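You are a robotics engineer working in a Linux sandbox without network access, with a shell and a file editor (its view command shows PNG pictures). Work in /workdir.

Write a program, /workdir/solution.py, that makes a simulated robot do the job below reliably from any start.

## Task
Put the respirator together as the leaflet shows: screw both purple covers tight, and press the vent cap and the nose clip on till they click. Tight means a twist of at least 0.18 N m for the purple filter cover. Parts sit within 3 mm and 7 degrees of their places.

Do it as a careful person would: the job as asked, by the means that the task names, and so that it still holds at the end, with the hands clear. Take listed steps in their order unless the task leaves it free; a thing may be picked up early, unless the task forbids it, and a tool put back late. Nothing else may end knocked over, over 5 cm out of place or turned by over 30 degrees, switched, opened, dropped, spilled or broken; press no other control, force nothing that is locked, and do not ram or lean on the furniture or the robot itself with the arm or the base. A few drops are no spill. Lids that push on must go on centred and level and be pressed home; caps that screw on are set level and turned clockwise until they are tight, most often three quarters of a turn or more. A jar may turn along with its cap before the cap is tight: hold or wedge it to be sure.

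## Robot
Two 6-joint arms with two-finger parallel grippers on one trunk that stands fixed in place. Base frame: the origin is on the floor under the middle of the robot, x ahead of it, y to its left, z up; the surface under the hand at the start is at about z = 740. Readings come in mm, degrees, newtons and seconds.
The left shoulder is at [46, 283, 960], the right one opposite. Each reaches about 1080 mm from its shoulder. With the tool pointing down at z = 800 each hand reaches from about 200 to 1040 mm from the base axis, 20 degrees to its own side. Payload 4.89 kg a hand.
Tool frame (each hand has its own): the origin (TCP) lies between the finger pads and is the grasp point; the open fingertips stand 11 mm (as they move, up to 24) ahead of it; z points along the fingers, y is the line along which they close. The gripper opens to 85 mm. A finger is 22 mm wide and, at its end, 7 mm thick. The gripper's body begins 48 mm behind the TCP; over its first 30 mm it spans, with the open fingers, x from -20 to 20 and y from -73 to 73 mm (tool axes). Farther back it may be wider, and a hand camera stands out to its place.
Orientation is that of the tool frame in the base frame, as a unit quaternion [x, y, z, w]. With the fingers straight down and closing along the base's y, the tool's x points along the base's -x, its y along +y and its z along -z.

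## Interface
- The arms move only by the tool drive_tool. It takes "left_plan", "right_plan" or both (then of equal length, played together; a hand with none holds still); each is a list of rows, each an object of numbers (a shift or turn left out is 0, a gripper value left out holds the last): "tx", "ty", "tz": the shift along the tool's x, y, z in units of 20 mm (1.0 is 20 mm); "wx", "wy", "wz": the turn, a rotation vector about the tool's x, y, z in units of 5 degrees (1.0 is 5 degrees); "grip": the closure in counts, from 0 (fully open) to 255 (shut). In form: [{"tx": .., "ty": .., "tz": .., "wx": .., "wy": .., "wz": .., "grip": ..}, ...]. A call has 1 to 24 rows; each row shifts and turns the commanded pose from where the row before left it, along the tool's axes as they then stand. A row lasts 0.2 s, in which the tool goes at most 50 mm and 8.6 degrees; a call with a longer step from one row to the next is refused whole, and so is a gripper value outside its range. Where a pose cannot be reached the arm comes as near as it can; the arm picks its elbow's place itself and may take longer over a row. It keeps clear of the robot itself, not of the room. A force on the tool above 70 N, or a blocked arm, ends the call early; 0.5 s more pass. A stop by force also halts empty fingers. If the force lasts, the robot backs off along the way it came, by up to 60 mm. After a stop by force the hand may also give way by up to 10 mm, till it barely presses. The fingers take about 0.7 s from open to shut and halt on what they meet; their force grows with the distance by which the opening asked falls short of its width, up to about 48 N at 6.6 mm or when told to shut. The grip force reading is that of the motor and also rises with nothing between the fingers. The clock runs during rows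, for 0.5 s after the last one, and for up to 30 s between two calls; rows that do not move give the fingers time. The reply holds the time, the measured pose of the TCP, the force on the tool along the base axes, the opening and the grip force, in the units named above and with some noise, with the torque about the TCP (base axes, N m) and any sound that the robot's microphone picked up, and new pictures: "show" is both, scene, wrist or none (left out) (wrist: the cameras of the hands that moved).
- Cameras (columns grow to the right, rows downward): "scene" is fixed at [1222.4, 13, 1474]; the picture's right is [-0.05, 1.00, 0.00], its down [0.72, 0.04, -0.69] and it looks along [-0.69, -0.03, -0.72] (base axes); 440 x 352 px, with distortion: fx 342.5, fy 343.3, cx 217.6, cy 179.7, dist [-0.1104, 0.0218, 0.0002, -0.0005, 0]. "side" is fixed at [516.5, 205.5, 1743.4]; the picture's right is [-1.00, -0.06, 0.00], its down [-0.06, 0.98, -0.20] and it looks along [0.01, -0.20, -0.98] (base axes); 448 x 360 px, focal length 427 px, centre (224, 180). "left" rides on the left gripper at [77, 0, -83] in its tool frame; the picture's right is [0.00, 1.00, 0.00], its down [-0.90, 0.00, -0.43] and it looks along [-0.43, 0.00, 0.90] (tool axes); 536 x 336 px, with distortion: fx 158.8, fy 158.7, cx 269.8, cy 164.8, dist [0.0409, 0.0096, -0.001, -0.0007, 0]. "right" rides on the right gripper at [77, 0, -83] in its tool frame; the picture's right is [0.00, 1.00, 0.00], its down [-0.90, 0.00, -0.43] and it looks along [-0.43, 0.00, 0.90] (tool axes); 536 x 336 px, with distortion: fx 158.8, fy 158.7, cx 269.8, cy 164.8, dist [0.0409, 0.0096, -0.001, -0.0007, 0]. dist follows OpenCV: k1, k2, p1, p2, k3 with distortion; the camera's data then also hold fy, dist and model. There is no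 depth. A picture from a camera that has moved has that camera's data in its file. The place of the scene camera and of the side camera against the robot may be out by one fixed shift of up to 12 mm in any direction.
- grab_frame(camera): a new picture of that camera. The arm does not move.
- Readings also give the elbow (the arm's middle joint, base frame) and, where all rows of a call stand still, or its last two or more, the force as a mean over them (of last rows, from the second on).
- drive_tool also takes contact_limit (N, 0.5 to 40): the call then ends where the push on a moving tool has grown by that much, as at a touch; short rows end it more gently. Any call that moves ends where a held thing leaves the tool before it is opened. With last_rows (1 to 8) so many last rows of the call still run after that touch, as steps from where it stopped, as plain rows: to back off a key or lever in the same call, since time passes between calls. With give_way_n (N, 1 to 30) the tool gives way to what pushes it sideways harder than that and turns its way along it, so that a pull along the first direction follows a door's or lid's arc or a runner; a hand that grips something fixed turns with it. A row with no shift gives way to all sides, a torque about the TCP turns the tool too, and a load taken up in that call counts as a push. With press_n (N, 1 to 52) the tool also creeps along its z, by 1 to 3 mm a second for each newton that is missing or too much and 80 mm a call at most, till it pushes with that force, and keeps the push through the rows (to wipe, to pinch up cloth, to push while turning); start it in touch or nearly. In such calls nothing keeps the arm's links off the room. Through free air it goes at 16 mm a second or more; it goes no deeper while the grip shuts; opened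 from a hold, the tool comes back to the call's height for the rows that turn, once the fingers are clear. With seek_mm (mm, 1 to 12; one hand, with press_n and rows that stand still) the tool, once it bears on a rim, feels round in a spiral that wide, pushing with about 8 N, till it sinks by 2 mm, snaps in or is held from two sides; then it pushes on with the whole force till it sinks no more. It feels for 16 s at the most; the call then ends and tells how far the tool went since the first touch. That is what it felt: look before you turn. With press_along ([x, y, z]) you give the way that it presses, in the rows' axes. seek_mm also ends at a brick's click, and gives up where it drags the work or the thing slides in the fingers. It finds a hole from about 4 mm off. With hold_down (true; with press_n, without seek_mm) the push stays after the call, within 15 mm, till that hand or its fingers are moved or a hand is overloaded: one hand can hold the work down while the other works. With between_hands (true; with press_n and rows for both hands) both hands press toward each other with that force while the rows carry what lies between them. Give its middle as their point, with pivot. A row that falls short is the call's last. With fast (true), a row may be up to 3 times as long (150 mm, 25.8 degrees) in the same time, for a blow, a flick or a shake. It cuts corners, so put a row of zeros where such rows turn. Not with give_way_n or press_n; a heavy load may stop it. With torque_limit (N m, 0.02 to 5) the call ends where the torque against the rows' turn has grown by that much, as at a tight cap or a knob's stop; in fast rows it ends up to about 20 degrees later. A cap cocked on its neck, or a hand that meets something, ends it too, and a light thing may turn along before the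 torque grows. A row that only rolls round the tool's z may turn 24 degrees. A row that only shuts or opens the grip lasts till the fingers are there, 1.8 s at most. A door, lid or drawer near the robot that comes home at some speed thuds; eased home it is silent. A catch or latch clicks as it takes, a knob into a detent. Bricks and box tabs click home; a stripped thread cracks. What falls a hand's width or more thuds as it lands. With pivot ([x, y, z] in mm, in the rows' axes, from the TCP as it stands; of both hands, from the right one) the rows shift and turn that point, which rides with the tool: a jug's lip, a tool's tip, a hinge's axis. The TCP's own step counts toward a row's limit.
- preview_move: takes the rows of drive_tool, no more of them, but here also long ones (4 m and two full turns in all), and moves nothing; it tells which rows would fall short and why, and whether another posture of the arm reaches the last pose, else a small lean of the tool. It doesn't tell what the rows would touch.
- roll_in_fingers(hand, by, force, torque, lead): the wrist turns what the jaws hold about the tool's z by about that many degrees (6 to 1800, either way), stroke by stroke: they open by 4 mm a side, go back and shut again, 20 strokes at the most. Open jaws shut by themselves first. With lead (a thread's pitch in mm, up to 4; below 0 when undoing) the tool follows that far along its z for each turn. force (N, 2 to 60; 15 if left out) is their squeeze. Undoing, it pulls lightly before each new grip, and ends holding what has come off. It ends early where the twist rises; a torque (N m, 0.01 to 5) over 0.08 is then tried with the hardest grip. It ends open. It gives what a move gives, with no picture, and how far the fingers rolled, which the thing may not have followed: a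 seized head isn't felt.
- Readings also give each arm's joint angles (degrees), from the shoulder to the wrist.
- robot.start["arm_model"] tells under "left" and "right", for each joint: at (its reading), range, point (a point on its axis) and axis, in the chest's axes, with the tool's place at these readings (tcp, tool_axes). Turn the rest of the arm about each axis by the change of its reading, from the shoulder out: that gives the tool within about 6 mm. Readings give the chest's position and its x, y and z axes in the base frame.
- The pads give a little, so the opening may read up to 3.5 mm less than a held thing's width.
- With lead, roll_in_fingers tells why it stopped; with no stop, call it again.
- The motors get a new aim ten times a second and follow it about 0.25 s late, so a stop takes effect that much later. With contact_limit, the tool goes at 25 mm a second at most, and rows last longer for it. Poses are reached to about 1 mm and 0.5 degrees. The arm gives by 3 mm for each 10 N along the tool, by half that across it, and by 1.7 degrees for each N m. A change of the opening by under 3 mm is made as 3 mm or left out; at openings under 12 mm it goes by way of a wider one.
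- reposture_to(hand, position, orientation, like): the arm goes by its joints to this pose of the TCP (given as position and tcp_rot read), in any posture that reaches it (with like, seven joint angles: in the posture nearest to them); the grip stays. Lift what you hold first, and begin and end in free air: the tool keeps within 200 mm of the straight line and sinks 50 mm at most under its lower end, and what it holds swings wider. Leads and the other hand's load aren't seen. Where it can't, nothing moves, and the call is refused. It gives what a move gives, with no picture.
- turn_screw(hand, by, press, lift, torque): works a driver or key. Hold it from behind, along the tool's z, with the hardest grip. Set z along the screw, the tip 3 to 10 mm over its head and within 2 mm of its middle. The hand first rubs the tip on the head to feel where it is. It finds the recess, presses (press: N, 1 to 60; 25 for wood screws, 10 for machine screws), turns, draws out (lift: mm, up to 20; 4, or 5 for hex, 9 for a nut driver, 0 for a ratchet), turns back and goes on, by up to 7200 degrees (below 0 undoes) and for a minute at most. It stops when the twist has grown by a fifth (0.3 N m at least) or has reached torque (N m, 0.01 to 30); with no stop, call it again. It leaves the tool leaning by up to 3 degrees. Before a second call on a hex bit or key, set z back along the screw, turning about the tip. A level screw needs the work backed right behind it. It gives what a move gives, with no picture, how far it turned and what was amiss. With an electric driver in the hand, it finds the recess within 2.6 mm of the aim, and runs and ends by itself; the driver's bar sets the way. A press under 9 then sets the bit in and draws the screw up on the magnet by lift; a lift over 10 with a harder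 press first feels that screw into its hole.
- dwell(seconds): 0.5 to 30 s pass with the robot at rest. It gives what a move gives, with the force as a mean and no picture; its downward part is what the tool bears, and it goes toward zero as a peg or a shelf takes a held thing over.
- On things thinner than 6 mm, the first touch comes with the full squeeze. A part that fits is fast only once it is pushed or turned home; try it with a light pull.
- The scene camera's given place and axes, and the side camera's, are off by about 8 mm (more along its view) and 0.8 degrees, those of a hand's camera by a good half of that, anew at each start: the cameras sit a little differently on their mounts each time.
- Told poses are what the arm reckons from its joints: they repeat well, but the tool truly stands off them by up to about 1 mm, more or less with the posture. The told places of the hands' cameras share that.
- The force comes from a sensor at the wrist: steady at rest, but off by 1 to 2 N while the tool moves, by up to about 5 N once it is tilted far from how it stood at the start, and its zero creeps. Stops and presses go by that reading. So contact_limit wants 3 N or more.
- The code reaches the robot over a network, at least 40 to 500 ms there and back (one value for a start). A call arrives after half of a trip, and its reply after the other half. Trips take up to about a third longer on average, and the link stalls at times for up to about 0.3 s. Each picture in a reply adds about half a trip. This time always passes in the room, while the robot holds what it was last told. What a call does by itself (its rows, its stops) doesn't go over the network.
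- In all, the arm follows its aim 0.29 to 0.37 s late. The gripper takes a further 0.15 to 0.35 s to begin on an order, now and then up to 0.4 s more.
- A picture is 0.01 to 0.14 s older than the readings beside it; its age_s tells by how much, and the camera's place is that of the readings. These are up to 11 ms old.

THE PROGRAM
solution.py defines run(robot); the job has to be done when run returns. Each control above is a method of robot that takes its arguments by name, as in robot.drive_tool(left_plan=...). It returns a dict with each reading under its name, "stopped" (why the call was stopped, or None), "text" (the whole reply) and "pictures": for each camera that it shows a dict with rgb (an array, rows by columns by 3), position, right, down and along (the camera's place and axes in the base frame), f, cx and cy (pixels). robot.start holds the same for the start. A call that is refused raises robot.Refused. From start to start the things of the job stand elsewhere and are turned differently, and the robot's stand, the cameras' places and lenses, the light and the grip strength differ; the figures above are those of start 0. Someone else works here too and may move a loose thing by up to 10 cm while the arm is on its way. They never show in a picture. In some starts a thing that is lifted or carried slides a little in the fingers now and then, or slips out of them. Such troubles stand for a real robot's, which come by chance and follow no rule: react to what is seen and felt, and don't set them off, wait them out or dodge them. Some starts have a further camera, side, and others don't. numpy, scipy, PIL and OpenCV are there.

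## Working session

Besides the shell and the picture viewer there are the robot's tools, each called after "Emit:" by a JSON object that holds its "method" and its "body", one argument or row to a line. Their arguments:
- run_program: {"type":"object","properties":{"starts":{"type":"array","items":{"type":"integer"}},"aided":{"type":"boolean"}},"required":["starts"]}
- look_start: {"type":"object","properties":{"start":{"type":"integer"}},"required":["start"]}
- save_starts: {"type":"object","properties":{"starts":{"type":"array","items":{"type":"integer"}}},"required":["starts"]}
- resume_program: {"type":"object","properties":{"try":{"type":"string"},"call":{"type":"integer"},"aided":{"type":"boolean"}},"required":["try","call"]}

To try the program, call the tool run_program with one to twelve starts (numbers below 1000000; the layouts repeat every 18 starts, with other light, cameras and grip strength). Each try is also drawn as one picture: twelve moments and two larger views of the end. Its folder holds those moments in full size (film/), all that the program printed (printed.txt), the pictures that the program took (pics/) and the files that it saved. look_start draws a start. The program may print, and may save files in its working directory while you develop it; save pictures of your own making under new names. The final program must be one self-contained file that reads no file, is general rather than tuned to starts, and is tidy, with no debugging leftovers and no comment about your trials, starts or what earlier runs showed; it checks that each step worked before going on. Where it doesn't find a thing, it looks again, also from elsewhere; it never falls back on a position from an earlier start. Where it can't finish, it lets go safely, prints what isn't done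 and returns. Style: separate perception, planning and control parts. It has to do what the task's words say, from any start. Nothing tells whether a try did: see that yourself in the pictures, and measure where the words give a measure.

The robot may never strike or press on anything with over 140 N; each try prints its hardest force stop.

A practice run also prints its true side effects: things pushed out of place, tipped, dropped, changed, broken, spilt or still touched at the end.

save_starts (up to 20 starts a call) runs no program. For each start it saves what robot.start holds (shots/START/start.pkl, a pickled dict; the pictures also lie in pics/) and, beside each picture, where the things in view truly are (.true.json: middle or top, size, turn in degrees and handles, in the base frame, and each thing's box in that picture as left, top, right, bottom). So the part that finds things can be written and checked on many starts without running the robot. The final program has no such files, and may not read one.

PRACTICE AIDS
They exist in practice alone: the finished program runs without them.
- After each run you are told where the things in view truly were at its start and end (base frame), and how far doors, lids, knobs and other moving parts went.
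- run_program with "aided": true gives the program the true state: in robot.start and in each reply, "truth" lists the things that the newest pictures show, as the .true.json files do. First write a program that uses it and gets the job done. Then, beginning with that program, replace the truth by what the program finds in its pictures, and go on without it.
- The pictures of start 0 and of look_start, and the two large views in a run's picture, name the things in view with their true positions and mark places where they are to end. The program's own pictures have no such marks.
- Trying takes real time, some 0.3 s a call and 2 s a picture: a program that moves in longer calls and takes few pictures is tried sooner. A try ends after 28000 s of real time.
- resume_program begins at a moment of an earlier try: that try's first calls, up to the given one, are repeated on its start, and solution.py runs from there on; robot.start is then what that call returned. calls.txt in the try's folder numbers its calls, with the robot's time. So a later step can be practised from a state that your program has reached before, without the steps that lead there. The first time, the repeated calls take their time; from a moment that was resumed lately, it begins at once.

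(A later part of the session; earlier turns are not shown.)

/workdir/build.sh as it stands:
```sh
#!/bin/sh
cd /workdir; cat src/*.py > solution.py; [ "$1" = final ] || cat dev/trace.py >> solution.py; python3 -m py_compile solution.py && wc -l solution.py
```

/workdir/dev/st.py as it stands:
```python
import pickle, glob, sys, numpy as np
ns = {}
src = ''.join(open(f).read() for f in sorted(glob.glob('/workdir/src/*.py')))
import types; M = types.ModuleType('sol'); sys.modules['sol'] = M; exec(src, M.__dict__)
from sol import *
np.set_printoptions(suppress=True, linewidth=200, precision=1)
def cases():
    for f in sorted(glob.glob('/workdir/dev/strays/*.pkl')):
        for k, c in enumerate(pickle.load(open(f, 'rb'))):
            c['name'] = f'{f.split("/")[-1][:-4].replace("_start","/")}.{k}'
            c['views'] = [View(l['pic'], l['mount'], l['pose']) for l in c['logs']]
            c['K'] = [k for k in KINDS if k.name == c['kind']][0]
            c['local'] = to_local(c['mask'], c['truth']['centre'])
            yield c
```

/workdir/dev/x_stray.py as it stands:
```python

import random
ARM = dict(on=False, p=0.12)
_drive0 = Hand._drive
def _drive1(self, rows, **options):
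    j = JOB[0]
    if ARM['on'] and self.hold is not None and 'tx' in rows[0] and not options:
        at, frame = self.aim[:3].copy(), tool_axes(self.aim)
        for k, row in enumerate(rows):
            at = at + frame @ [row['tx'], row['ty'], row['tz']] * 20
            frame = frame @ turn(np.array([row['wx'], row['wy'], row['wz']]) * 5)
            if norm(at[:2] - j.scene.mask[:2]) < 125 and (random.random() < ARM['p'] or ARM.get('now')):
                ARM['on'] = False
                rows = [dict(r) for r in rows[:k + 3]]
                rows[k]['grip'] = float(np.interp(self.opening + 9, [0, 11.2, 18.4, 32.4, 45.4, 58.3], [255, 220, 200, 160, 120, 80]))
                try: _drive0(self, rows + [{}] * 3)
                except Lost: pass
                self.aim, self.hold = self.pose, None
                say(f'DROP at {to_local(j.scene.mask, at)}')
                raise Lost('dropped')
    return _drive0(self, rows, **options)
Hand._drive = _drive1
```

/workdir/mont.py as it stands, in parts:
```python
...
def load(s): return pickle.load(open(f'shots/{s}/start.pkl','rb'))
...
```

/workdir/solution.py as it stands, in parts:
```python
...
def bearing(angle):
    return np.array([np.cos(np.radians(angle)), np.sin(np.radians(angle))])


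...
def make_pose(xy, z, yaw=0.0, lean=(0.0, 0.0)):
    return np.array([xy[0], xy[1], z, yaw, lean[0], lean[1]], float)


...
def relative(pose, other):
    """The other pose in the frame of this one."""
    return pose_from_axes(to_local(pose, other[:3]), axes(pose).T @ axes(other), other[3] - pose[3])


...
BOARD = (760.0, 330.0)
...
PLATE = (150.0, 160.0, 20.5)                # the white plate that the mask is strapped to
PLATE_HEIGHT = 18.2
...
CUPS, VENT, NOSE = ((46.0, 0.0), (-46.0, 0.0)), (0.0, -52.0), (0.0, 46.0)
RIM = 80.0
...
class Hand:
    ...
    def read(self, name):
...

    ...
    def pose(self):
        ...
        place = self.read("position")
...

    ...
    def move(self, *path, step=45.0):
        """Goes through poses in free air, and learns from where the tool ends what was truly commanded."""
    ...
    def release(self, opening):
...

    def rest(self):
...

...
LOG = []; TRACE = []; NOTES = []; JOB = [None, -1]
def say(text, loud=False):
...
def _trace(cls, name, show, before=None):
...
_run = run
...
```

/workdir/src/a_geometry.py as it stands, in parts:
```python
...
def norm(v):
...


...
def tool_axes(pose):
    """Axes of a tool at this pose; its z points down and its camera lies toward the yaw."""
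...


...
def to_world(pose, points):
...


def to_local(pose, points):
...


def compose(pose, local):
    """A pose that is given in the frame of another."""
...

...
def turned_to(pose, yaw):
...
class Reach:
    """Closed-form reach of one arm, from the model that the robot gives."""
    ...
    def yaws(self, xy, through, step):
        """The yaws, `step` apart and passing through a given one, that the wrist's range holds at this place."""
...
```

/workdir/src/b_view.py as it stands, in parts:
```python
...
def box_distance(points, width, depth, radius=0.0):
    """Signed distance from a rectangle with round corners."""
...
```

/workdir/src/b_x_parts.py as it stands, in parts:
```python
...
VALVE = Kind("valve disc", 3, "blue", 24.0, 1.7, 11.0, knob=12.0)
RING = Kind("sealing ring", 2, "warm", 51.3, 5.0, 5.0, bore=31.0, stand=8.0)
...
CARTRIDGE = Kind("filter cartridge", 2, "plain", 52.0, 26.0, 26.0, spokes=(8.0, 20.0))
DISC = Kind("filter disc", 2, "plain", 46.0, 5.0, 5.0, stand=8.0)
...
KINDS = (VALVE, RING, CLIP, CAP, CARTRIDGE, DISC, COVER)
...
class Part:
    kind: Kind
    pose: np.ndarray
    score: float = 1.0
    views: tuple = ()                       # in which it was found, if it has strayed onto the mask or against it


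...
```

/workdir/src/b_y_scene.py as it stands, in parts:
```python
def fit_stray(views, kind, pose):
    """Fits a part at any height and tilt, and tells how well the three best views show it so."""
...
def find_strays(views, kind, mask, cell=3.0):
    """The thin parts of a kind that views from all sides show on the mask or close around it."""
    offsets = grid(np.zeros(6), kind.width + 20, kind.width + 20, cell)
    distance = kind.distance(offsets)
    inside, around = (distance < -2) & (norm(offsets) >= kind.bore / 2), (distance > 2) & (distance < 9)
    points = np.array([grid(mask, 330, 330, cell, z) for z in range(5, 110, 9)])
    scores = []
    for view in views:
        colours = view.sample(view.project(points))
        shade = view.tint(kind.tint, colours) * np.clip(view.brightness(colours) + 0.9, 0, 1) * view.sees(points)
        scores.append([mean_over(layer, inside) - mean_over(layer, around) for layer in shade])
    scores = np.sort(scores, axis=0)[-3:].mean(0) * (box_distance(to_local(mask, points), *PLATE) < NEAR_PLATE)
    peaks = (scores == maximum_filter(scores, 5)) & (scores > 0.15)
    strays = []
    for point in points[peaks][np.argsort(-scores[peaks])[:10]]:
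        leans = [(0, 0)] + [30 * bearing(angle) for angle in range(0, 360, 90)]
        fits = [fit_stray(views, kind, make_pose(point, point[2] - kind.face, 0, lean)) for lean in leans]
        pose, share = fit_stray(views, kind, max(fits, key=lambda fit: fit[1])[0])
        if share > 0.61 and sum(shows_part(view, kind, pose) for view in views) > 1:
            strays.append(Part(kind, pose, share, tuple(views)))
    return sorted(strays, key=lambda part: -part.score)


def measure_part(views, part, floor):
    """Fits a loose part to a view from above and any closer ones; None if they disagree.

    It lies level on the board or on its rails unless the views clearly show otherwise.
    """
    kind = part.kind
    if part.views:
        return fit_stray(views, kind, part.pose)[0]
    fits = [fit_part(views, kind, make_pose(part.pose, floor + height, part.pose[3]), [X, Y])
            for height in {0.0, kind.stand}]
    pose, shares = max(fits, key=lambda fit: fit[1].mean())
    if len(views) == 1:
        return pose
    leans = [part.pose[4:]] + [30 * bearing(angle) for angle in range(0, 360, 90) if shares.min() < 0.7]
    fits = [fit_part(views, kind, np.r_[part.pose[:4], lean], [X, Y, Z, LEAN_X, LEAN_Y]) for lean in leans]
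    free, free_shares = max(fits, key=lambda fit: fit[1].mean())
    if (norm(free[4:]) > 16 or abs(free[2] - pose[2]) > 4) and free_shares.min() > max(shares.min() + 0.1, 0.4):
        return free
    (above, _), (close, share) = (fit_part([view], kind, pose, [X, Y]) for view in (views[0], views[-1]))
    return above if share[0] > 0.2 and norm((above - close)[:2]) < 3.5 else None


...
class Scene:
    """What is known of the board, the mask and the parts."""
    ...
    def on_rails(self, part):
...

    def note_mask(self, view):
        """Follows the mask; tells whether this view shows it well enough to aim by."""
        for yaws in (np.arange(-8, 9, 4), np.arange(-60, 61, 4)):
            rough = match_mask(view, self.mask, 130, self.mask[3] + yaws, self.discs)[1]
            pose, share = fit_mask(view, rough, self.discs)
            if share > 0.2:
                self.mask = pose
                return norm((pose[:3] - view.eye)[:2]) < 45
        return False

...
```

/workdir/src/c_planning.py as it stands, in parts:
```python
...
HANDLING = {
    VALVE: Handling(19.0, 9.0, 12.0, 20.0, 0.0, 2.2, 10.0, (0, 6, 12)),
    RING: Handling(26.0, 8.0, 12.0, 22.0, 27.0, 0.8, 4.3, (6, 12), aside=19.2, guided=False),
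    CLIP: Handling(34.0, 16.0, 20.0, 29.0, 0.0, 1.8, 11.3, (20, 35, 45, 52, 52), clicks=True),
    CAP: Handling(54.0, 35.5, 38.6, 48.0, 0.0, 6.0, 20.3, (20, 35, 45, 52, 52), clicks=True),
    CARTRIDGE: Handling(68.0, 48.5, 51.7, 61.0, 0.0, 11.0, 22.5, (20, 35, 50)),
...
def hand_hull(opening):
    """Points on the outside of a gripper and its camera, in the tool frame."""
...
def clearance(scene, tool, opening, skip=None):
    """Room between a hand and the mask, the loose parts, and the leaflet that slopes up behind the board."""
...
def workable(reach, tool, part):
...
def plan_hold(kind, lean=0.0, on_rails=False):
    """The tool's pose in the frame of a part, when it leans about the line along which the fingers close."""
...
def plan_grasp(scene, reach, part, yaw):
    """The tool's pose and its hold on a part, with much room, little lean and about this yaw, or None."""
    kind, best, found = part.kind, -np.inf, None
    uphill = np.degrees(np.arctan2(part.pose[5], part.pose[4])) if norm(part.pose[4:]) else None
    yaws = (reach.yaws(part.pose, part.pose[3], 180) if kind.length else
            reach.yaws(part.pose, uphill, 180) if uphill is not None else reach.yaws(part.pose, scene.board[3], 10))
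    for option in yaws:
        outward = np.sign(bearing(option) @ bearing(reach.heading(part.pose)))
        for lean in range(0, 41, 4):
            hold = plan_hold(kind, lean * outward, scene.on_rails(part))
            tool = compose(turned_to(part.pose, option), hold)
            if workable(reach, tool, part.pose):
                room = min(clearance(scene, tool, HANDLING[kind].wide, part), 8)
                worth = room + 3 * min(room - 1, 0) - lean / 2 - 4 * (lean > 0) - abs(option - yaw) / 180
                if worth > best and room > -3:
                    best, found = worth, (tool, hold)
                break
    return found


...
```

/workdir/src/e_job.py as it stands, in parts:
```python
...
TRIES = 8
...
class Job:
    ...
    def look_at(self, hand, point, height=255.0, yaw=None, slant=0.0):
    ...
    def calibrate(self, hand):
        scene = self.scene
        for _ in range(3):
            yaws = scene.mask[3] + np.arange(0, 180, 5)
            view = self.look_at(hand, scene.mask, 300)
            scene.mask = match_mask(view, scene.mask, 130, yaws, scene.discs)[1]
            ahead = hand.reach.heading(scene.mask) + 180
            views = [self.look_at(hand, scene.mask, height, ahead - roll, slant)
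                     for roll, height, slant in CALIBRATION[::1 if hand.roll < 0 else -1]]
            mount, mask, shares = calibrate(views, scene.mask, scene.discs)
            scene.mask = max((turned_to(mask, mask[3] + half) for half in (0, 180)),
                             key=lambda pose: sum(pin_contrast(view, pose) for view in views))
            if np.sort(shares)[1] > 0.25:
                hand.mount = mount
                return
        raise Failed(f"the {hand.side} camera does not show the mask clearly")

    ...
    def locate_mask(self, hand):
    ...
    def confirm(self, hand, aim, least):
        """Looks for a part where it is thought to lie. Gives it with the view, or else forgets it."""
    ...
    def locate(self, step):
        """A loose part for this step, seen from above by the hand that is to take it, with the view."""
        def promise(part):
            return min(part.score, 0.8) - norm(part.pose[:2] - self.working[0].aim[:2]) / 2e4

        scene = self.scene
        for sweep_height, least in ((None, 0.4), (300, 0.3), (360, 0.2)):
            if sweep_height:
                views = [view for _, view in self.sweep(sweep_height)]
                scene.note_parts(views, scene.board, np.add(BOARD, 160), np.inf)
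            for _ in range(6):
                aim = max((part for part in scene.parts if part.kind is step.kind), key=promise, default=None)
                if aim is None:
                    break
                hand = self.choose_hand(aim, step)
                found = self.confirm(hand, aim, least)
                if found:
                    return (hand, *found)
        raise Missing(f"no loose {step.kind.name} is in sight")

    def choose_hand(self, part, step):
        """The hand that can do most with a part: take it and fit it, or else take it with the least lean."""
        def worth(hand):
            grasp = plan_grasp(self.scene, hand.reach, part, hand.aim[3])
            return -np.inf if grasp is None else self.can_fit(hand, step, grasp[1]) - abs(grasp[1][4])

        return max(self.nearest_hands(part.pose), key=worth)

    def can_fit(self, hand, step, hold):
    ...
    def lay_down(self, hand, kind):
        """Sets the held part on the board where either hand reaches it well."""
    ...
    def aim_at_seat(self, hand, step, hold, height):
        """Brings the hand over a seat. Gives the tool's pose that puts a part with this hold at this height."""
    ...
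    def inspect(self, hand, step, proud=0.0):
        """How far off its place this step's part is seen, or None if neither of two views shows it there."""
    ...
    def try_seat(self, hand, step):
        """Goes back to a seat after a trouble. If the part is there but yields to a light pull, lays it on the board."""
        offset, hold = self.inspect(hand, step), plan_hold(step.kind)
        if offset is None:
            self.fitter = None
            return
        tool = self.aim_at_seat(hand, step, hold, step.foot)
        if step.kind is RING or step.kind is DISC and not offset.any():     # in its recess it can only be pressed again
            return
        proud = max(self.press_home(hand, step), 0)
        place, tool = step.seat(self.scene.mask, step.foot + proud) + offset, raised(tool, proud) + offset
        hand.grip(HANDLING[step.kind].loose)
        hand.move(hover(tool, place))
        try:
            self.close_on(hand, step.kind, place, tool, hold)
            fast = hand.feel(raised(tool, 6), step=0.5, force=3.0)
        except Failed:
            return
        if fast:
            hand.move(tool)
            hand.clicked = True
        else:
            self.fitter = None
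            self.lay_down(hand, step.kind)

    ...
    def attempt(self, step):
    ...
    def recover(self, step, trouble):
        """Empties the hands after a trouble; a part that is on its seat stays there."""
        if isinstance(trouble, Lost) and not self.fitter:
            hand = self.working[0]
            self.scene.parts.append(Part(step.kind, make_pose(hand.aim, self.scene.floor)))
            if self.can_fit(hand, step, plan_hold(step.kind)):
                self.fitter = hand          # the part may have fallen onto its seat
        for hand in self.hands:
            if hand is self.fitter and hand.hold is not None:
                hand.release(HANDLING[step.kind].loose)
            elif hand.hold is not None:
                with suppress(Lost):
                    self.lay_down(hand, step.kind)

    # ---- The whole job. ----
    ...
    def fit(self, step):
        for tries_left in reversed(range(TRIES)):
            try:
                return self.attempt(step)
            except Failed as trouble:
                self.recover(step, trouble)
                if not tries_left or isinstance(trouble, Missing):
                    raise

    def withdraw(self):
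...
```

```bash
cd /workdir; cat > /tmp/h.py <<'E'
import sys, time; sys.path.insert(0,'/workdir/dev')
from st import *
F = pickle.load(open('/tmp/found.pkl', 'rb'))
start = pickle.load(open('/workdir/runs/040_start3007/data.pkl', 'rb'))['start']
R = [Reach(start, s) for s in ('right', 'left')]
def floor_room(scene, tool, opening):
    p = to_local(scene.board, hand_hull(opening) @ tool_axes(tool).T + tool[:3]); return np.maximum(box_distance(p, *BOARD), p[:, 2]).min()
for c in cases():
    t = np.array(c['truth']['centre']); kind = c['K']
    f = [p for p, s in F[c['name']] if norm(to_world(p, [0, 0, 2.5]) - t) < 8]
    if not f: continue
    sc = Scene(c['logs'][0]['board']); sc.mask = c['mask']; sc.discs = c['discs']
    sc.parts = [Part([k for k in KINDS if k.name == n][0], p) for n, p in c['parts']]
    part = Part(kind, f[0]); txt = f"{c['name']} {kind.name[:4]} {c['local'].round()}/{c['truth']['tilt']}"
    for r in R:
        g = plan_grasp(sc, r, part, 180)
        txt += ' | ' + ('none' if g is None else f'{clearance(sc, g[0], HANDLING[kind].wide):.1f}/{clearance(sc, g[0], HANDLING[kind].holding):.1f} L{g[1][4]:.0f}')
        best = None
        for yaw in r.yaws(part.pose, 0, 10):
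            for lean in (0, 8, -8, 16, -16, 24, -24, 32, -32):
                tool = compose(turned_to(part.pose, yaw), plan_hold(kind, lean))
                if workable(r, tool, part.pose):
                    w = min(clearance(sc, tool, HANDLING[kind].wide), clearance(sc, tool, HANDLING[kind].holding), floor_room(sc, tool, HANDLING[kind].wide) + 3)
                    k = (min(w, 2) - abs(lean) / 16, w, lean, norm(tool[4:]))
                    if best is None or k > best: best = k
        txt += ' any ' + ('none' if best is None else f'{best[1]:.1f} L{best[2]} T{best[3]:.0f}')
    print(txt)
E
python3 /tmp/h.py
```

```text
Traceback (most recent call last):
  File "/tmp/h.py", line 10, in <module>
    f = [p for p, s in F[c['name']] if norm(to_world(p, [0, 0, 2.5]) - t) < 8]
               ^^^^
ValueError: not enough values to unpack (expected 2, got 1)
```

```bash
cd /workdir; sed -i "s/in F\[c\['name'\]\] if/in F[c['name']][0] if/" /tmp/h.py; python3 /tmp/h.py
```

```text
041/2003.0 seal [41.  4. 81.]/25 | none any 2.0 L16 T16 | none any 2.0 L16 T16
041/2003.1 seal [ -6. -43.  76.]/27 | -1.5/2.6 L0 any 1.6 L8 T23 | -1.5/2.9 L-12 any 3.2 L16 T37
041/2003.2 filt [ 50. -86.  17.]/45 | none any none | 7.7/5.4 L-8 any 5.2 L-8 T38
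041/2003.3 filt [ 49. -96.  13.]/31 | 9.7/9.3 L36 any none | 10.0/7.9 L0 any 6.8 L0 T34
041/2003.4 filt [-98.  37.   2.]/180 | none any -3.3 L8 T8 | none any -7.3 L16 T16
041/3007.0 seal [-102.  -54.    2.]/180 | 12.3/13.1 L0 any 5.3 L0 T0 | 12.3/13.1 L0 any 5.3 L0 T0
041/3007.1 seal [-100.  -53.    2.]/180 | 12.5/12.8 L0 any 5.0 L0 T0 | 12.5/12.8 L0 any 5.0 L0 T0
041/3007.2 filt [100.  40.   2.]/180 | 6.2/6.8 L0 any 6.0 L0 T0 | 2.4/2.7 L4 any 1.3 L8 T8
041/3007.3 filt [-38.   4.  99.]/5 | 3.7/-1.6 L0 any 2.9 L24 T24 | 3.7/-1.6 L0 any 1.4 L16 T16
041/3007.4 filt [100.  40.   2.]/180 | 6.3/7.0 L0 any 6.1 L0 T0 | 2.5/2.8 L4 any 1.5 L8 T8
041/3009.0 seal [33.  6. 82.]/0 | 1.7/1.3 L0 any 1.3 L0 T0 | 1.7/1.3 L0 any 1.3 L0 T0
041/3009.1 seal [47. -1. 77.]/14 | none any -0.8 L-16 T4 | none any -0.8 L-16 T4
041/3009.2 seal [-110.  143.    8.]/36 | none any -9.4 L24 T55 | none any -9.4 L24 T55
041/3009.3 filt [-50. 129.  -1.]/15 | none any -15.7 L32 T13 | none any -15.7 L32 T13
041/3009.4 filt [-52.  -3.  99.]/5 | 3.8/-0.3 L0 any 2.6 L16 T16 | 3.8/-0.3 L0 any 2.6 L16 T16
041/3012.0 seal [ 40. -10.  82.]/0 | 2.0/1.6 L0 any 1.6 L0 T0 | 2.0/1.6 L0 any 1.6 L0 T0
041/3012.1 seal [ 55. -12.  82.]/0 | 2.1/1.7 L0 any 1.7 L0 T0 | 2.1/1.7 L0 any 1.7 L0 T0
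041/3012.3 seal [  3. -49.  71.]/12 | -1.5/-1.8 L0 any 0.0 L-8 T5 | -1.5/-1.8 L0 any 0.0 L-8 T5
041/3012.4 filt [108.  21.   2.]/0 | 11.3/13.1 L0 any 6.6 L0 T0 | 11.3/13.1 L0 any 6.6 L0 T0
041/3012.5 filt [47. -8. 99.]/3 | 3.7/-1.3 L0 any 1.7 L16 T16 | 3.7/-1.3 L0 any 0.2 L8 T8
041/3012.6 filt [59. 40. 29.]/161 | none any 3.7 L16 T33 | none any 3.8 L0 T26
041/3012.7 filt [-51.  -7. 101.]/4 | 4.2/1.3 L0 any 2.7 L-8 T8 | 4.2/1.3 L0 any 2.7 L-8 T8
041/3014.0 seal [43.  2. 79.]/19 | none any 0.6 L16 T10 | none any 0.6 L16 T10
041/3014.1 seal [-45.   2.  78.]/18 | none any 2.2 L16 T18 | none any 2.2 L16 T18
041/3014.2 filt [98. -0.  2.]/0 | 12.0/7.4 L0 any 4.7 L0 T0 | 12.0/7.4 L0 any 4.7 L0 T0
041/3014.3 filt [-47.   1.  99.]/0 | 3.8/-0.2 L0 any -0.2 L0 T0 | 3.8/-0.2 L0 any -0.2 L0 T0
041/3016.0 seal [-10. -10.  78.]/24 | 0.8/0.4 L0 any 3.5 L-8 T32 | 0.8/0.4 L0 any 3.5 L-8 T32
041/3016.1 seal [47. 15. 82.]/0 | 1.4/1.0 L0 any 1.0 L0 T0 | 1.4/1.0 L0 any 1.0 L0 T0
041/3016.2 seal [36.  3. 82.]/0 | 1.9/1.5 L0 any 1.5 L0 T0 | 1.9/1.5 L0 any 1.5 L0 T0
041/3016.3 seal [46.  3. 80.]/21 | none any 1.5 L24 T6 | none any 1.5 L24 T6
041/3016.4 seal [-94.  10.  14.]/152 | 4.0/2.9 L28 any 1.9 L-32 T5 | 9.9/10.2 L0 any 9.9 L0 T34
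041/3016.5 filt [ 45.   3. 101.]/3 | 4.2/1.2 L0 any 1.2 L0 T0 | 4.2/1.2 L0 any 1.2 L0 T0
```

```bash
cd /workdir; python3 - <<'E'
def sub(p, old, new):
    s=open(p).read(); assert s.count(old)==1, (p, old); open(p,'w').write(s.replace(old,new))
sub('src/b_x_parts.py', "    views: tuple = ()                       # in which it was found, if it has strayed onto the mask or against it\n",
    "    astray: bool = False                    # it has fallen onto the mask or against it\n")
sub('src/b_y_scene.py', '''    if part.views:
        return fit_stray(views, kind, part.pose)[0]
''', '')
sub('src/b_y_scene.py', '''    It lies level on the board or on its rails unless the views clearly show otherwise.
    """
    kind = part.kind
''','''    It lies level on the board or on its rails unless the views clearly show otherwise.
    """
    if part.astray:                         # it has just been measured from all sides
        return part.pose
    kind = part.kind
''')
sub('src/b_y_scene.py', '''            strays.append(Part(kind, pose, share, tuple(views)))
    return sorted(strays, key=lambda part: -part.score)
''','''            strays.append(Part(kind, pose, share, astray=True))
    return strays
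''')
sub('src/b_y_scene.py', '''    def note_mask(self, view):''','''    def cup_under(self, part):
        local = to_local(self.mask, part.pose[:3])
        return next((cup for cup in CUPS if local[2] > RIM - 20 and norm(local[:2] - cup) < 8), None)

    def note_stray(self, stray):
        self.parts = [stray] + [part for part in self.parts if part.kind is not stray.kind
                                or box_distance(to_local(self.mask, part.pose[:3]), *PLATE) > NEAR_PLATE]

    def note_mask(self, view):''')
sub('src/c_planning.py', '''    uphill = np.degrees(np.arctan2(part.pose[5], part.pose[4])) if norm(part.pose[4:]) else None
    yaws = (reach.yaws(part.pose, part.pose[3], 180) if kind.length else
            reach.yaws(part.pose, uphill, 180) if uphill is not None else reach.yaws(part.pose, scene.board[3], 10))
''','''    if kind.length:
        yaws = reach.yaws(part.pose, part.pose[3], 180)
    elif norm(part.pose[4:]) and part.pose[2] < scene.floor + PLATE_HEIGHT:     # across its slope, to clear the board
        yaws = reach.yaws(part.pose, np.degrees(np.arctan2(part.pose[5], part.pose[4])), 180)
    else:
        yaws = reach.yaws(part.pose, scene.board[3], 10)
''')
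p='src/e_job.py'
sub(p, '''            return min(part.score, 0.8) - norm(part.pose[:2] - self.working[0].aim[:2]) / 2e4
''','''            return part.astray + min(part.score, 0.8) - norm(part.pose[:2] - self.working[0].aim[:2]) / 2e4
''')
sub(p, '''                found = self.confirm(hand, aim, least)
''','''                found = (aim, None) if aim.astray else self.confirm(hand, aim, least)
''')
sub(p, '''    def choose_hand(self, part, step):''','''    def search_mask(self, hand, step):
        """Looks all round the mask for a fallen thin part. Tells whether it is in this step's cup, or else notes it."""
        scene, views = self.scene, [self.locate_mask(hand)]
        for corner in ((70, 70, 0), (70, -70, 0), (-70, -70, 0), (-70, 70, 0)):
            with suppress(Failed):
                views.append(self.look_at(hand, to_world(scene.mask, corner), 285))
        strays = sorted(find_strays(views, step.kind, scene.mask), key=lambda part: part.score)
        clearest = {scene.cup_under(part): part for part in strays}
        if None in clearest and step.xy not in clearest:
            scene.note_stray(clearest[None])
        return step.xy in clearest

    def choose_hand(self, part, step):''')
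sub(p, '''        offset, hold = self.inspect(hand, step), plan_hold(step.kind)
        if offset is None:
            self.fitter = None
            return
        tool = self.aim_at_seat(hand, step, hold, step.foot)
        if step.kind is RING or step.kind is DISC and not offset.any():     # in its recess it can only be pressed again
            return
''','''        offset, hold, thin = self.inspect(hand, step), plan_hold(step.kind), step.kind in (RING, DISC)
        if thin and (offset is None or step.kind is RING and offset.any()):
            offset = np.zeros(6) if self.search_mask(hand, step) else None
        if offset is None:
            self.fitter = None
            return
        tool = self.aim_at_seat(hand, step, hold, step.foot)
        if thin and not offset.any():       # in its recess it can only be pressed again
            return
''')
sub(p, '''        if isinstance(trouble, Lost) and not self.fitter:
            hand = self.working[0]
            self.scene.parts.append(Part(step.kind, make_pose(hand.aim, self.scene.floor)))
            if self.can_fit(hand, step, plan_hold(step.kind)):
                self.fitter = hand          # the part may have fallen onto its seat
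        for hand in self.hands:
            if hand is self.fitter and hand.hold is not None:
                hand.release(HANDLING[step.kind].loose)
            elif hand.hold is not None:
                with suppress(Lost):
                    self.lay_down(hand, step.kind)
''','''        scene = self.scene
        if isinstance(trouble, Lost) and not self.fitter:
            scene.parts.append(Part(step.kind, make_pose(self.working[0].aim, scene.floor)))
        for hand in self.hands:
            if hand is self.fitter and hand.hold is not None:
                hand.release(HANDLING[step.kind].loose)
            elif hand.hold is not None:
                with suppress(Lost):
                    self.lay_down(hand, step.kind)
        may_be_on_mask = isinstance(trouble, (Lost, Missing)) or any(part.astray for part in scene.parts)
        scene.parts = [part for part in scene.parts if not part.astray]
        if may_be_on_mask and not self.fitter:
            able = (hand for hand in self.working + self.hands if self.can_fit(hand, step, plan_hold(step.kind)))
            self.fitter = next(able, None)
''')
sub(p, '''        for tries_left in reversed(range(TRIES)):
            try:
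                return self.attempt(step)
            except Failed as trouble:
                self.recover(step, trouble)
                if not tries_left or isinstance(trouble, Missing):
                    raise
''','''        tries_left = TRIES
        while True:
            try:
                return self.attempt(step)
            except Failed as trouble:
                self.recover(step, trouble)
                tries_left -= TRIES // 2 if isinstance(trouble, Missing) else 1
                if tries_left <= 0:
                    raise
''')
E
cat > dev/x_recover.py <<'E'

_attempt0, _aim0, _fit0 = Job.attempt, Job.aim_at_seat, Job.fit
DROPS = {}; OUT = []
STEPS = [s for s in STEPS if s.kind in (VALVE, RING, CARTRIDGE, DISC)]
def _aim1(self, hand, step, hold, height):
    if hand.hold is None or step.kind not in (RING, DISC) or DROPS.get(step, 0) >= 2: return _aim0(self, hand, step, hold, height)
    DROPS[step] = DROPS.get(step, 0) + 1
    ARM['on'] = True; ARM['p'] = 0.08
    try:
        _aim0(self, hand, step, hold, height)
        ARM['now'] = True; hand.move(hand.aim + np.r_[random.uniform(2, 16) * bearing(random.uniform(0, 360)), -random.uniform(0, 25), 0, 0, 0])
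    except Lost:
        ARM['on'] = ARM['now'] = False
        hand.rest(); hand.rest(); word = 'orange' if step.kind is RING else 'white'
        ts = {tuple(t['centre']): t for cam in (hand.side, 'scene') for t in self.robot.grab_frame(camera=cam)['truth'] if t['name'].startswith(word)}
        ts = [t for c, t in ts.items() if not self.scene.on_rails(Part(step.kind, make_pose(c, c[2] - 2.5)))
              and not (step.where.startswith('second') and norm(to_local(self.scene.mask, c)[:2] - CUPS[0]) < 3)]
        OUT.append(word[0] + step.where[0] + ':' + ' '.join('%.0f,%.0f,%.0f' % tuple(to_local(self.scene.mask, t['centre'])) + f'/{t["tilt"]}' for t in ts)); say(OUT[-1])
        raise
    finally: ARM['on'] = ARM['now'] = False
Job.aim_at_seat = _aim1
_rec0 = Job.recover
def _rec1(self, step, trouble):
    if str(trouble) != 'dropped': OUT.append('!' + str(trouble)[4:26])
    return _rec0(self, step, trouble)
Job.recover = _rec1
_trace(Job, 'search_mask', lambda j, r, h, s: OUT.append('S' + ('cup' if r else '+' if any(p.astray for p in j.scene.parts) else '-')) or f'search {r} ' + ' '.join(str(relative(j.scene.mask, p.pose)) for p in j.scene.parts if p.astray))
_trace(Job, 'inspect', lambda j, r, h, s, *a: f'inspect {None if r is None else r[:2]}')
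def run(robot):
    try: _run(robot)
    except Exception: say(traceback.format_exc()); print(traceback.format_exc()[-500:])
    print(' '.join(OUT)[:700])
    open('trace.txt', 'w').write('\n'.join(TRACE) + '\n')
    pickle.dump(dict(start=dict(robot.start), log=LOG[20:]), open('data.pkl', 'wb'))
E
./build.sh; cat dev/x_stray.py dev/x_recover.py >> solution.py; python3 -m py_compile solution.py
```

```text
1496 solution.py
```

Emit:
{"method": "run_program", "body": {
  "starts": [3007,2003,3009,3012,3014,3016,3005,3006],
  "aided": true
}}

```text
start 3007: the program ran to its end; ended at 684 s after 417 calls; force stops 0; side effects: none; picture: runs/042_start3007/film.png
truly, at the start (base frame, mm): respirator mask middle [783.0, -42.0, 789.0], turned -115.0 degrees; blue valve disc middle [895.0, 31.0, 754.0], turned -107.0 degrees; blue valve disc middle [454.0, -58.0, 751.0], turned 72.0 degrees; blue valve disc middle [438.0, -153.0, 754.0], turned -154.0 degrees; orange sealing ring middle [755.0, 136.0, 759.0], turned -135.0 degrees; grey filter cartridge middle [639.0, -165.0, 762.0], turned -119.0 degrees; white filter disc middle [851.0, 175.0, 759.0], turned -135.0 degrees; orange sealing ring middle [543.0, -76.0, 759.0], turned -135.0 degrees; grey filter cartridge middle [710.0, -229.0, 762.0], turned 120.0 degrees; white filter disc middle [504.0, -172.0, 759.0], turned -135.0 degrees; purple filter cover middle [890.0, 259.0, 769.0], turned 175.0 degrees; purple filter cover middle [550.0, -320.0, 769.0], turned 10.0 degrees; silver vent cap middle [1018.0, 54.0, 759.0], turned -17.0 degrees; yellow nose clip middle [651.0, 47.0, 755.0], turned -62.0 degrees; leaflet middle [906.0, -268.0, 873.0], turned -134.0 degrees; teal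 project board middle [716.0, -37.0, 748.0], turned -135.0 degrees
truly, at the end (base frame, mm): respirator mask middle [783.0, -42.0, 789.0], turned -115.0 degrees; blue valve disc middle [763.0, -83.0, 822.0], turned -102.0 degrees; blue valve disc middle [802.0, 0.0, 822.0], turned 81.0 degrees; blue valve disc middle [735.0, -20.0, 824.0], turned -155.0 degrees; orange sealing ring middle [754.0, -92.0, 831.0], turned -103.0 degrees; grey filter cartridge middle [639.0, -165.0, 762.0], turned -119.0 degrees; white filter disc middle [851.0, 175.0, 759.0], turned -135.0 degrees; orange sealing ring middle [543.0, -76.0, 759.0], turned -135.0 degrees; grey filter cartridge middle [710.0, -229.0, 762.0], turned 120.0 degrees; white filter disc middle [504.0, -172.0, 759.0], turned -135.0 degrees; purple filter cover middle [890.0, 259.0, 769.0], turned 175.0 degrees; purple filter cover middle [550.0, -320.0, 769.0], turned 10.0 degrees; silver vent cap middle [1018.0, 54.0, 759.0], turned -17.0 degrees; yellow nose clip middle [651.0, 47.0, 755.0], turned -62.0 degrees
Stopped: the sealing ring lies off its place. Not done: sealing ring (first cup), sealing ring (second cup), filter cartridge (first cup), filter cartridge (second cup), filter disc (first cup), filter disc (second cup).
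!fingers did not close  of:58,-6,82/0 !sealing ring lies off  !sealing ring lies off  !sealing ring lies off  !sealing ring lies off  !sealing ring lies off  !sealing ring lies off  !sealing ring lies off

start 2003: the program ran to its end; ended at 1578 s after 865 calls; force stops 1, the hardest at 70 N; side effects: none; picture: runs/042_start2003/film.png
truly, at the start (base frame, mm): respirator mask middle [746.0, -33.0, 789.0], turned 130.0 degrees; blue valve disc middle [617.0, 88.0, 754.0], turned -154.0 degrees; blue valve disc middle [744.0, 276.0, 754.0], turned -118.0 degrees; blue valve disc middle [559.0, -101.0, 754.0], turned 151.0 degrees; orange sealing ring middle [720.0, 171.0, 759.0], turned -135.0 degrees; grey filter cartridge middle [791.0, 100.0, 762.0], turned -135.0 degrees; white filter disc middle [815.0, 210.0, 759.0], turned -135.0 degrees; orange sealing ring middle [508.0, -41.0, 759.0], turned -135.0 degrees; grey filter cartridge middle [617.0, -156.0, 762.0], turned -172.0 degrees; white filter disc middle [469.0, -136.0, 759.0], turned -135.0 degrees; purple filter cover middle [932.0, 105.0, 769.0], turned -31.0 degrees; purple filter cover middle [531.0, -295.0, 769.0], turned 29.0 degrees; silver vent cap middle [667.0, 213.0, 759.0], turned -176.0 degrees; yellow nose clip middle [592.0, -228.0, 755.0], turned 164.0 degrees; leaflet middle [920.0, -173.0, 873.0], turned -132.0 degrees; teal project board middle [681.0, -2.0, 748.0], turned -135.0 degrees
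truly, at the end (base frame, mm): respirator mask middle [746.0, -33.0, 789.0], turned 130.0 degrees; blue valve disc middle [716.0, 2.0, 822.0], turned -147.0 degrees; blue valve disc middle [786.0, 0.0, 824.0], turned -109.0 degrees; blue valve disc middle [775.0, -68.0, 822.0], turned 156.0 degrees; orange sealing ring middle [775.0, -68.0, 819.0], turned 98.0 degrees; grey filter cartridge middle [718.0, 2.0, 835.0], turned -140.0 degrees; white filter disc middle [909.0, -34.0, 756.0], turned -152.0 degrees; orange sealing ring middle [716.0, 2.0, 819.0], turned -133.0 degrees; grey filter cartridge middle [776.0, -68.0, 835.0], turned -124.0 degrees; white filter disc middle [717.0, 2.0, 848.0], turned 83.0 degrees; purple filter cover middle [932.0, 105.0, 769.0], turned -30.0 degrees; purple filter cover middle [531.0, -295.0, 769.0], turned 29.0 degrees; silver vent cap middle [667.0, 213.0, 759.0], turned -176.0 degrees; yellow nose clip middle [592.0, -228.0, 755.0], turned 164.0 degrees
Stopped: no loose filter disc is in sight. Not done: filter disc (second cup).
!fingers did not close  of:172,-134,9/165 S- of:174,-133,9/165 12,-20,79/13 S+ !fingers did not close  os:-22,-0,82/146 S+ !fingers met something  S+ !fingers met something  S+ !part left the fingers S+ os:-43,-0,78/163 !part left the fingers wf:-104,-124,7/41 S- wf:-106,-124,7/41 87,-65,14/147 S+ !oose filter disc is in S- !oose filter disc is in

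start 3009: the program ran to its end; ended at 1162 s after 711 calls; force stops 0; side effects: none; picture: runs/042_start3009/film.png
truly, at the start (base frame, mm): respirator mask middle [681.0, -2.0, 789.0], turned -135.0 degrees; blue valve disc middle [602.0, 202.0, 754.0], turned 89.0 degrees; blue valve disc middle [709.0, 303.0, 754.0], turned -68.0 degrees; blue valve disc middle [774.0, 153.0, 754.0], turned -158.0 degrees; orange sealing ring middle [684.0, 206.0, 759.0], turned -135.0 degrees; grey filter cartridge middle [905.0, 102.0, 762.0], turned 41.0 degrees; white filter disc middle [780.0, 245.0, 759.0], turned -135.0 degrees; orange sealing ring middle [472.0, -6.0, 759.0], turned -135.0 degrees; grey filter cartridge middle [616.0, -156.0, 762.0], turned 8.0 degrees; white filter disc middle [433.0, -101.0, 759.0], turned -135.0 degrees; purple filter cover middle [886.0, 237.0, 769.0], turned 104.0 degrees; purple filter cover middle [469.0, -219.0, 769.0], turned -54.0 degrees; silver vent cap middle [790.0, 336.0, 759.0], turned -93.0 degrees; yellow nose clip middle [378.0, -121.0, 755.0], turned -23.0 degrees; leaflet middle [908.0, -134.0, 873.0], turned -127.0 degrees; teal project board middle [646.0, 33.0, 748.0], turned -135.0 degrees
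truly, at the end (base frame, mm): respirator mask middle [681.0, -2.0, 789.0], turned -135.0 degrees; blue valve disc middle [649.0, -34.0, 822.0], turned 83.0 degrees; blue valve disc middle [644.0, 35.0, 824.0], turned -65.0 degrees; blue valve disc middle [714.0, 31.0, 822.0], turned -154.0 degrees; orange sealing ring middle [650.0, -35.0, 819.0], turned -137.0 degrees; grey filter cartridge middle [715.0, 30.0, 835.0], turned 46.0 degrees; white filter disc middle [648.0, -34.0, 848.0], turned -129.0 degrees; orange sealing ring middle [715.0, 30.0, 819.0], turned -139.0 degrees; grey filter cartridge middle [649.0, -35.0, 835.0], turned 8.0 degrees; white filter disc middle [713.0, 30.0, 848.0], turned 87.0 degrees; purple filter cover middle [886.0, 237.0, 769.0], turned 104.0 degrees; purple filter cover middle [469.0, -219.0, 769.0], turned -54.0 degrees; silver vent cap middle [790.0, 336.0, 759.0], turned -93.0 degrees; yellow nose clip middle [378.0, -121.0, 755.0], turned -23.0 degrees
of:-107,-71,2/0 S+ of:-107,-58,2/0 S+ os:-48,4,79/21 Scup wf:105,-26,2/180 S+ wf:86,-65,15/144 S- !filter disc is not whe ws:-52,10,101/180 ws:-58,-6,101/180

start 3012: the program ran to its end; ended at 1020 s after 649 calls; force stops 0; side effects: none; picture: runs/042_start3012/film.png
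truly, at the start (base frame, mm): respirator mask middle [725.0, -64.0, 789.0], turned 50.0 degrees; blue valve disc middle [831.0, 306.0, 754.0], turned -111.0 degrees; blue valve disc middle [542.0, 16.0, 754.0], turned 120.0 degrees; blue valve disc middle [651.0, 109.0, 754.0], turned 66.0 degrees; orange sealing ring middle [720.0, 171.0, 759.0], turned -135.0 degrees; grey filter cartridge middle [901.0, 221.0, 762.0], turned 39.0 degrees; white filter disc middle [815.0, 210.0, 759.0], turned -135.0 degrees; orange sealing ring middle [508.0, -41.0, 759.0], turned -135.0 degrees; grey filter cartridge middle [832.0, 72.0, 762.0], turned 172.0 degrees; white filter disc middle [469.0, -136.0, 759.0], turned -135.0 degrees; purple filter cover middle [972.0, 90.0, 769.0], turned 164.0 degrees; purple filter cover middle [507.0, -264.0, 769.0], turned -153.0 degrees; silver vent cap middle [766.0, 255.0, 759.0], turned 26.0 degrees; yellow nose clip middle [404.0, -184.0, 755.0], turned 130.0 degrees; teal project board middle [681.0, -2.0, 748.0], turned -135.0 degrees; leaflet middle [894.0, -234.0, 873.0], turned -132.0 degrees
truly, at the end (base frame, mm): respirator mask middle [725.0, -64.0, 789.0], turned 50.0 degrees; blue valve disc middle [764.0, -98.0, 824.0], turned -110.0 degrees; blue valve disc middle [754.0, -29.0, 822.0], turned 119.0 degrees; blue valve disc middle [696.0, -100.0, 822.0], turned 68.0 degrees; orange sealing ring middle [755.0, -28.0, 819.0], turned 91.0 degrees; grey filter cartridge middle [696.0, -100.0, 835.0], turned 39.0 degrees; white filter disc middle [754.0, -29.0, 848.0], turned 62.0 degrees; orange sealing ring middle [695.0, -99.0, 819.0], turned -143.0 degrees; grey filter cartridge middle [755.0, -30.0, 835.0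], turned 172.0 degrees; white filter disc middle [696.0, -99.0, 848.0], turned -141.0 degrees; purple filter cover middle [972.0, 90.0, 769.0], turned 164.0 degrees; purple filter cover middle [507.0, -264.0, 769.0], turned -153.0 degrees; silver vent cap middle [766.0, 255.0, 759.0], turned 26.0 degrees; yellow nose clip middle [404.0, -184.0, 755.0], turned 130.0 degrees
of:116,18,2/180 S+ of:50,1,79/159 Scup os:-44,1,80/21 Scup wf:39,10,101/0 wf:-107,-12,2/180 S+ ws:-54,-12,101/0 ws:-54,-1,101/4

start 3014: the program ran to its end; ended at 944 s after 552 calls; force stops 0; side effects: none; picture: runs/042_start3014/film.png
truly, at the start (base frame, mm): respirator mask middle [710.0, -111.0, 789.0], turned -135.0 degrees; blue valve disc middle [713.0, 188.0, 754.0], turned 141.0 degrees; blue valve disc middle [493.0, -18.0, 752.0], turned -119.0 degrees; blue valve disc middle [400.0, -168.0, 754.0], turned 145.0 degrees; orange sealing ring middle [713.0, 97.0, 759.0], turned -135.0 degrees; grey filter cartridge middle [849.0, -63.0, 762.0], turned -46.0 degrees; white filter disc middle [809.0, 137.0, 759.0], turned -135.0 degrees; orange sealing ring middle [502.0, -115.0, 759.0], turned -135.0 degrees; grey filter cartridge middle [614.0, -256.0, 762.0], turned 28.0 degrees; white filter disc middle [463.0, -211.0, 759.0], turned -135.0 degrees; purple filter cover middle [769.0, 25.0, 769.0], turned 65.0 degrees; purple filter cover middle [383.0, -261.0, 769.0], turned -43.0 degrees; silver vent cap middle [658.0, 17.0, 759.0], turned 166.0 degrees; yellow nose clip middle [562.0, -56.0, 755.0], turned 43.0 degrees; leaflet middle [875.0, -320.0, 873.0], turned -130.0 degrees; teal project board middle [675.0, -76.0, 748.0], turned -135.0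 degrees
truly, at the end (base frame, mm): respirator mask middle [710.0, -111.0, 789.0], turned -135.0 degrees; blue valve disc middle [743.0, -79.0, 822.0], turned 157.0 degrees; blue valve disc middle [678.0, -143.0, 822.0], turned -114.0 degrees; blue valve disc middle [673.0, -75.0, 824.0], turned 152.0 degrees; orange sealing ring middle [679.0, -144.0, 819.0], turned -117.0 degrees; grey filter cartridge middle [678.0, -145.0, 835.0], turned -46.0 degrees; white filter disc middle [809.0, 137.0, 759.0], turned -135.0 degrees; orange sealing ring middle [743.0, -78.0, 819.0], turned -140.0 degrees; grey filter cartridge middle [743.0, -78.0, 835.0], turned 28.0 degrees; white filter disc middle [741.0, -209.0, 764.0], turned 176.0 degrees; purple filter cover middle [769.0, 25.0, 769.0], turned 65.0 degrees; purple filter cover middle [383.0, -261.0, 769.0], turned -43.0 degrees; silver vent cap middle [658.0, 17.0, 759.0], turned 166.0 degrees; yellow nose clip middle [562.0, -56.0, 755.0], turned 43.0 degrees
Stopped: the filter disc can't be reached. Not done: filter disc (first cup), filter disc (second cup).
of:44,2,70/0 os:-50,4,80/23 Scup wf:3,-113,2/180 S+ wf:47,90,15/37 S+ !filter disc can't be r S+ !filter disc can't be r S+ !filter disc can't be r S+ !filter disc can't be r S+ !filter disc can't be r S+ !filter disc can't be r

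start 3016: the program ran to its end; ended at 1372 s after 782 calls; force stops 1, the hardest at 70 N; side effects: none; picture: runs/042_start3016/film.png
truly, at the start (base frame, mm): respirator mask middle [716.0, -37.0, 789.0], turned -135.0 degrees; blue valve disc middle [433.0, -63.0, 754.0], turned 96.0 degrees; blue valve disc middle [635.0, -256.0, 754.0], turned 48.0 degrees; blue valve disc middle [565.0, 125.0, 751.0], turned 63.0 degrees; orange sealing ring middle [720.0, 171.0, 759.0], turned -135.0 degrees; grey filter cartridge middle [660.0, 110.0, 762.0], turned -175.0 degrees; white filter disc middle [815.0, 210.0, 759.0], turned -135.0 degrees; orange sealing ring middle [508.0, -41.0, 759.0], turned -135.0 degrees; grey filter cartridge middle [658.0, -170.0, 762.0], turned 33.0 degrees; white filter disc middle [469.0, -136.0, 759.0], turned -135.0 degrees; purple filter cover middle [983.0, 170.0, 769.0], turned -108.0 degrees; purple filter cover middle [477.0, -237.0, 769.0], turned -53.0 degrees; silver vent cap middle [769.0, 99.0, 759.0], turned 94.0 degrees; yellow nose clip middle [538.0, -156.0, 755.0], turned -13.0 degrees; leaflet middle [857.0, -256.0, 873.0], turned -137.0 degrees; teal project board middle [681.0, -2.0, 748.0], turned -135.0 degrees
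truly, at the end (base frame, mm): respirator mask middle [716.0, -37.0, 789.0], turned -135.0 degrees; blue valve disc middle [679.0, -1.0, 824.0], turned 100.0 degrees; blue valve disc middle [749.0, -5.0, 822.0], turned 52.0 degrees; blue valve disc middle [684.0, -69.0, 822.0], turned 98.0 degrees; orange sealing ring middle [683.0, -69.0, 819.0], turned -120.0 degrees; grey filter cartridge middle [685.0, -70.0, 835.0], turned -170.0 degrees; white filter disc middle [781.0, -59.0, 788.0], turned -113.0 degrees; orange sealing ring middle [750.0, -5.0, 819.0], turned -97.0 degrees; grey filter cartridge middle [750.0, -5.0, 835.0], turned 38.0 degrees; white filter disc middle [683.0, -70.0, 848.0], turned -172.0 degrees; purple filter cover middle [983.0, 170.0, 769.0], turned -108.0 degrees; purple filter cover middle [477.0, -237.0, 769.0], turned -52.0 degrees; silver vent cap middle [769.0, 99.0, 759.0], turned 94.0 degrees; yellow nose clip middle [538.0, -156.0, 755.0], turned -13.0 degrees
Stopped: no loose filter disc is in sight. Not done: filter disc (second cup).
of:50,-8,82/7 !sealing ring lies off  Scup os:-142,-124,8/13 S- !fingers did not close  !fingers did not close  !part left the fingers S- os:-47,4,79/21 Scup wf:-32,59,39/52 S- wf:-31,62,39/52 -64,-121,2/180 S+ !oose filter disc is in S+ !fingers did not close  S- !oose filter disc is in

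start 3005: the program ran to its end; ended at 1136 s after 626 calls; force stops 0; side effects: none; picture: runs/042_start3005/film.png
truly, at the start (base frame, mm): respirator mask middle [752.0, -2.0, 789.0], turned -135.0 degrees; blue valve disc middle [649.0, 127.0, 754.0], turned 143.0 degrees; blue valve disc middle [576.0, -168.0, 754.0], turned -60.0 degrees; blue valve disc middle [502.0, -184.0, 754.0], turned 103.0 degrees; orange sealing ring middle [755.0, 206.0, 759.0], turned -135.0 degrees; grey filter cartridge middle [875.0, 342.0, 762.0], turned -163.0 degrees; white filter disc middle [851.0, 245.0, 759.0], turned -135.0 degrees; orange sealing ring middle [543.0, -6.0, 759.0], turned -135.0 degrees; grey filter cartridge middle [629.0, -120.0, 762.0], turned -158.0 degrees; white filter disc middle [504.0, -101.0, 759.0], turned -135.0 degrees; purple filter cover middle [945.0, 112.0, 769.0], turned -158.0 degrees; purple filter cover middle [548.0, -252.0, 769.0], turned -46.0 degrees; silver vent cap middle [840.0, 123.0, 759.0], turned -68.0 degrees; yellow nose clip middle [436.0, -127.0, 755.0], turned -90.0 degrees; leaflet middle [880.0, -240.0, 873.0], turned -139.0 degrees
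truly, at the end (base frame, mm): respirator mask middle [752.0, -2.0, 789.0], turned -135.0 degrees; blue valve disc middle [719.0, -34.0, 822.0], turned 151.0 degrees; blue valve disc middle [784.0, 31.0, 822.0], turned -65.0 degrees; blue valve disc middle [715.0, 35.0, 824.0], turned 109.0 degrees; orange sealing ring middle [720.0, -35.0, 819.0], turned -129.0 degrees; grey filter cartridge middle [785.0, 30.0, 835.0], turned -168.0 degrees; white filter disc middle [720.0, -34.0, 848.0], turned -146.0 degrees; orange sealing ring middle [785.0, 31.0, 819.0], turned -157.0 degrees; grey filter cartridge middle [720.0, -34.0, 835.0], turned -159.0 degrees; white filter disc middle [784.0, 31.0, 848.0], turned -142.0 degrees; purple filter cover middle [945.0, 112.0, 769.0], turned -158.0 degrees; purple filter cover middle [548.0, -252.0, 769.0], turned -46.0 degrees; silver vent cap middle [840.0, 123.0, 759.0], turned -68.0 degrees; yellow nose clip middle [436.0, -127.0, 755.0], turned -90.0 degrees
of:47,2,78/18 os:55,-112,2/0 S+ os:-45,4,80/21 Scup !sealing ring lies off  Scup wf:48,8,101/4 !filter disc lies off i ws:-52,-12,101/0 ws:-45,-1,99/0

start 3006: the program ran to its end; ended at 759 s after 482 calls; force stops 0; side effects: none; picture: runs/042_start3006/film.png
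truly, at the start (base frame, mm): respirator mask middle [643.0, -133.0, 789.0], turned 138.0 degrees; blue valve disc middle [897.0, 109.0, 754.0], turned 109.0 degrees; blue valve disc middle [504.0, 35.0, 754.0], turned 28.0 degrees; blue valve disc middle [712.0, -4.0, 754.0], turned -107.0 degrees; orange sealing ring middle [649.0, 100.0, 759.0], turned -135.0 degrees; grey filter cartridge middle [806.0, 201.0, 762.0], turned -36.0 degrees; white filter disc middle [745.0, 139.0, 759.0], turned -135.0 degrees; orange sealing ring middle [437.0, -112.0, 759.0], turned -135.0 degrees; grey filter cartridge middle [340.0, -170.0, 762.0], turned 132.0 degrees; white filter disc middle [398.0, -207.0, 759.0], turned -135.0 degrees; purple filter cover middle [813.0, 6.0, 769.0], turned 67.0 degrees; purple filter cover middle [489.0, -278.0, 769.0], turned -147.0 degrees; silver vent cap middle [773.0, -73.0, 759.0], turned 140.0 degrees; yellow nose clip middle [426.0, -339.0, 755.0], turned 155.0 degrees; leaflet middle [770.0, -317.0, 873.0], turned -133.0 degrees; teal project board middle [610.0, -73.0, 748.0], turned -135.0 degrees
truly, at the end (base frame, mm): respirator mask middle [644.0, -133.0, 789.0], turned 138.0 degrees; blue valve disc middle [678.0, -94.0, 824.0], turned 112.0 degrees; blue valve disc middle [609.0, -102.0, 822.0], turned 25.0 degrees; blue valve disc middle [678.0, -164.0, 822.0], turned -109.0 degrees; orange sealing ring middle [610.0, -103.0, 819.0], turned 162.0 degrees; grey filter cartridge middle [806.0, 201.0, 762.0], turned -36.0 degrees; white filter disc middle [745.0, 139.0, 759.0], turned -135.0 degrees; orange sealing ring middle [669.0, -173.0, 831.0], turned 60.0 degrees; grey filter cartridge middle [340.0, -170.0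, 762.0], turned 132.0 degrees; white filter disc middle [398.0, -207.0, 759.0], turned -135.0 degrees; purple filter cover middle [813.0, 6.0, 769.0], turned 67.0 degrees; purple filter cover middle [489.0, -278.0, 769.0], turned -147.0 degrees; silver vent cap middle [773.0, -73.0, 759.0], turned 140.0 degrees; yellow nose clip middle [426.0, -339.0, 755.0], turned 155.0 degrees
Stopped: the sealing ring lies off its place. Not done: sealing ring (second cup), filter cartridge (first cup), filter cartridge (second cup), filter disc (first cup), filter disc (second cup).
of:54,-95,15/31 S+ of:45,-106,2/180 S+ os:41,-212,2/0 S- os:-45,11,82/0 !sealing ring lies off  !sealing ring lies off  !sealing ring lies off  !sealing ring lies off  !sealing ring lies off  !sealing ring lies off
```

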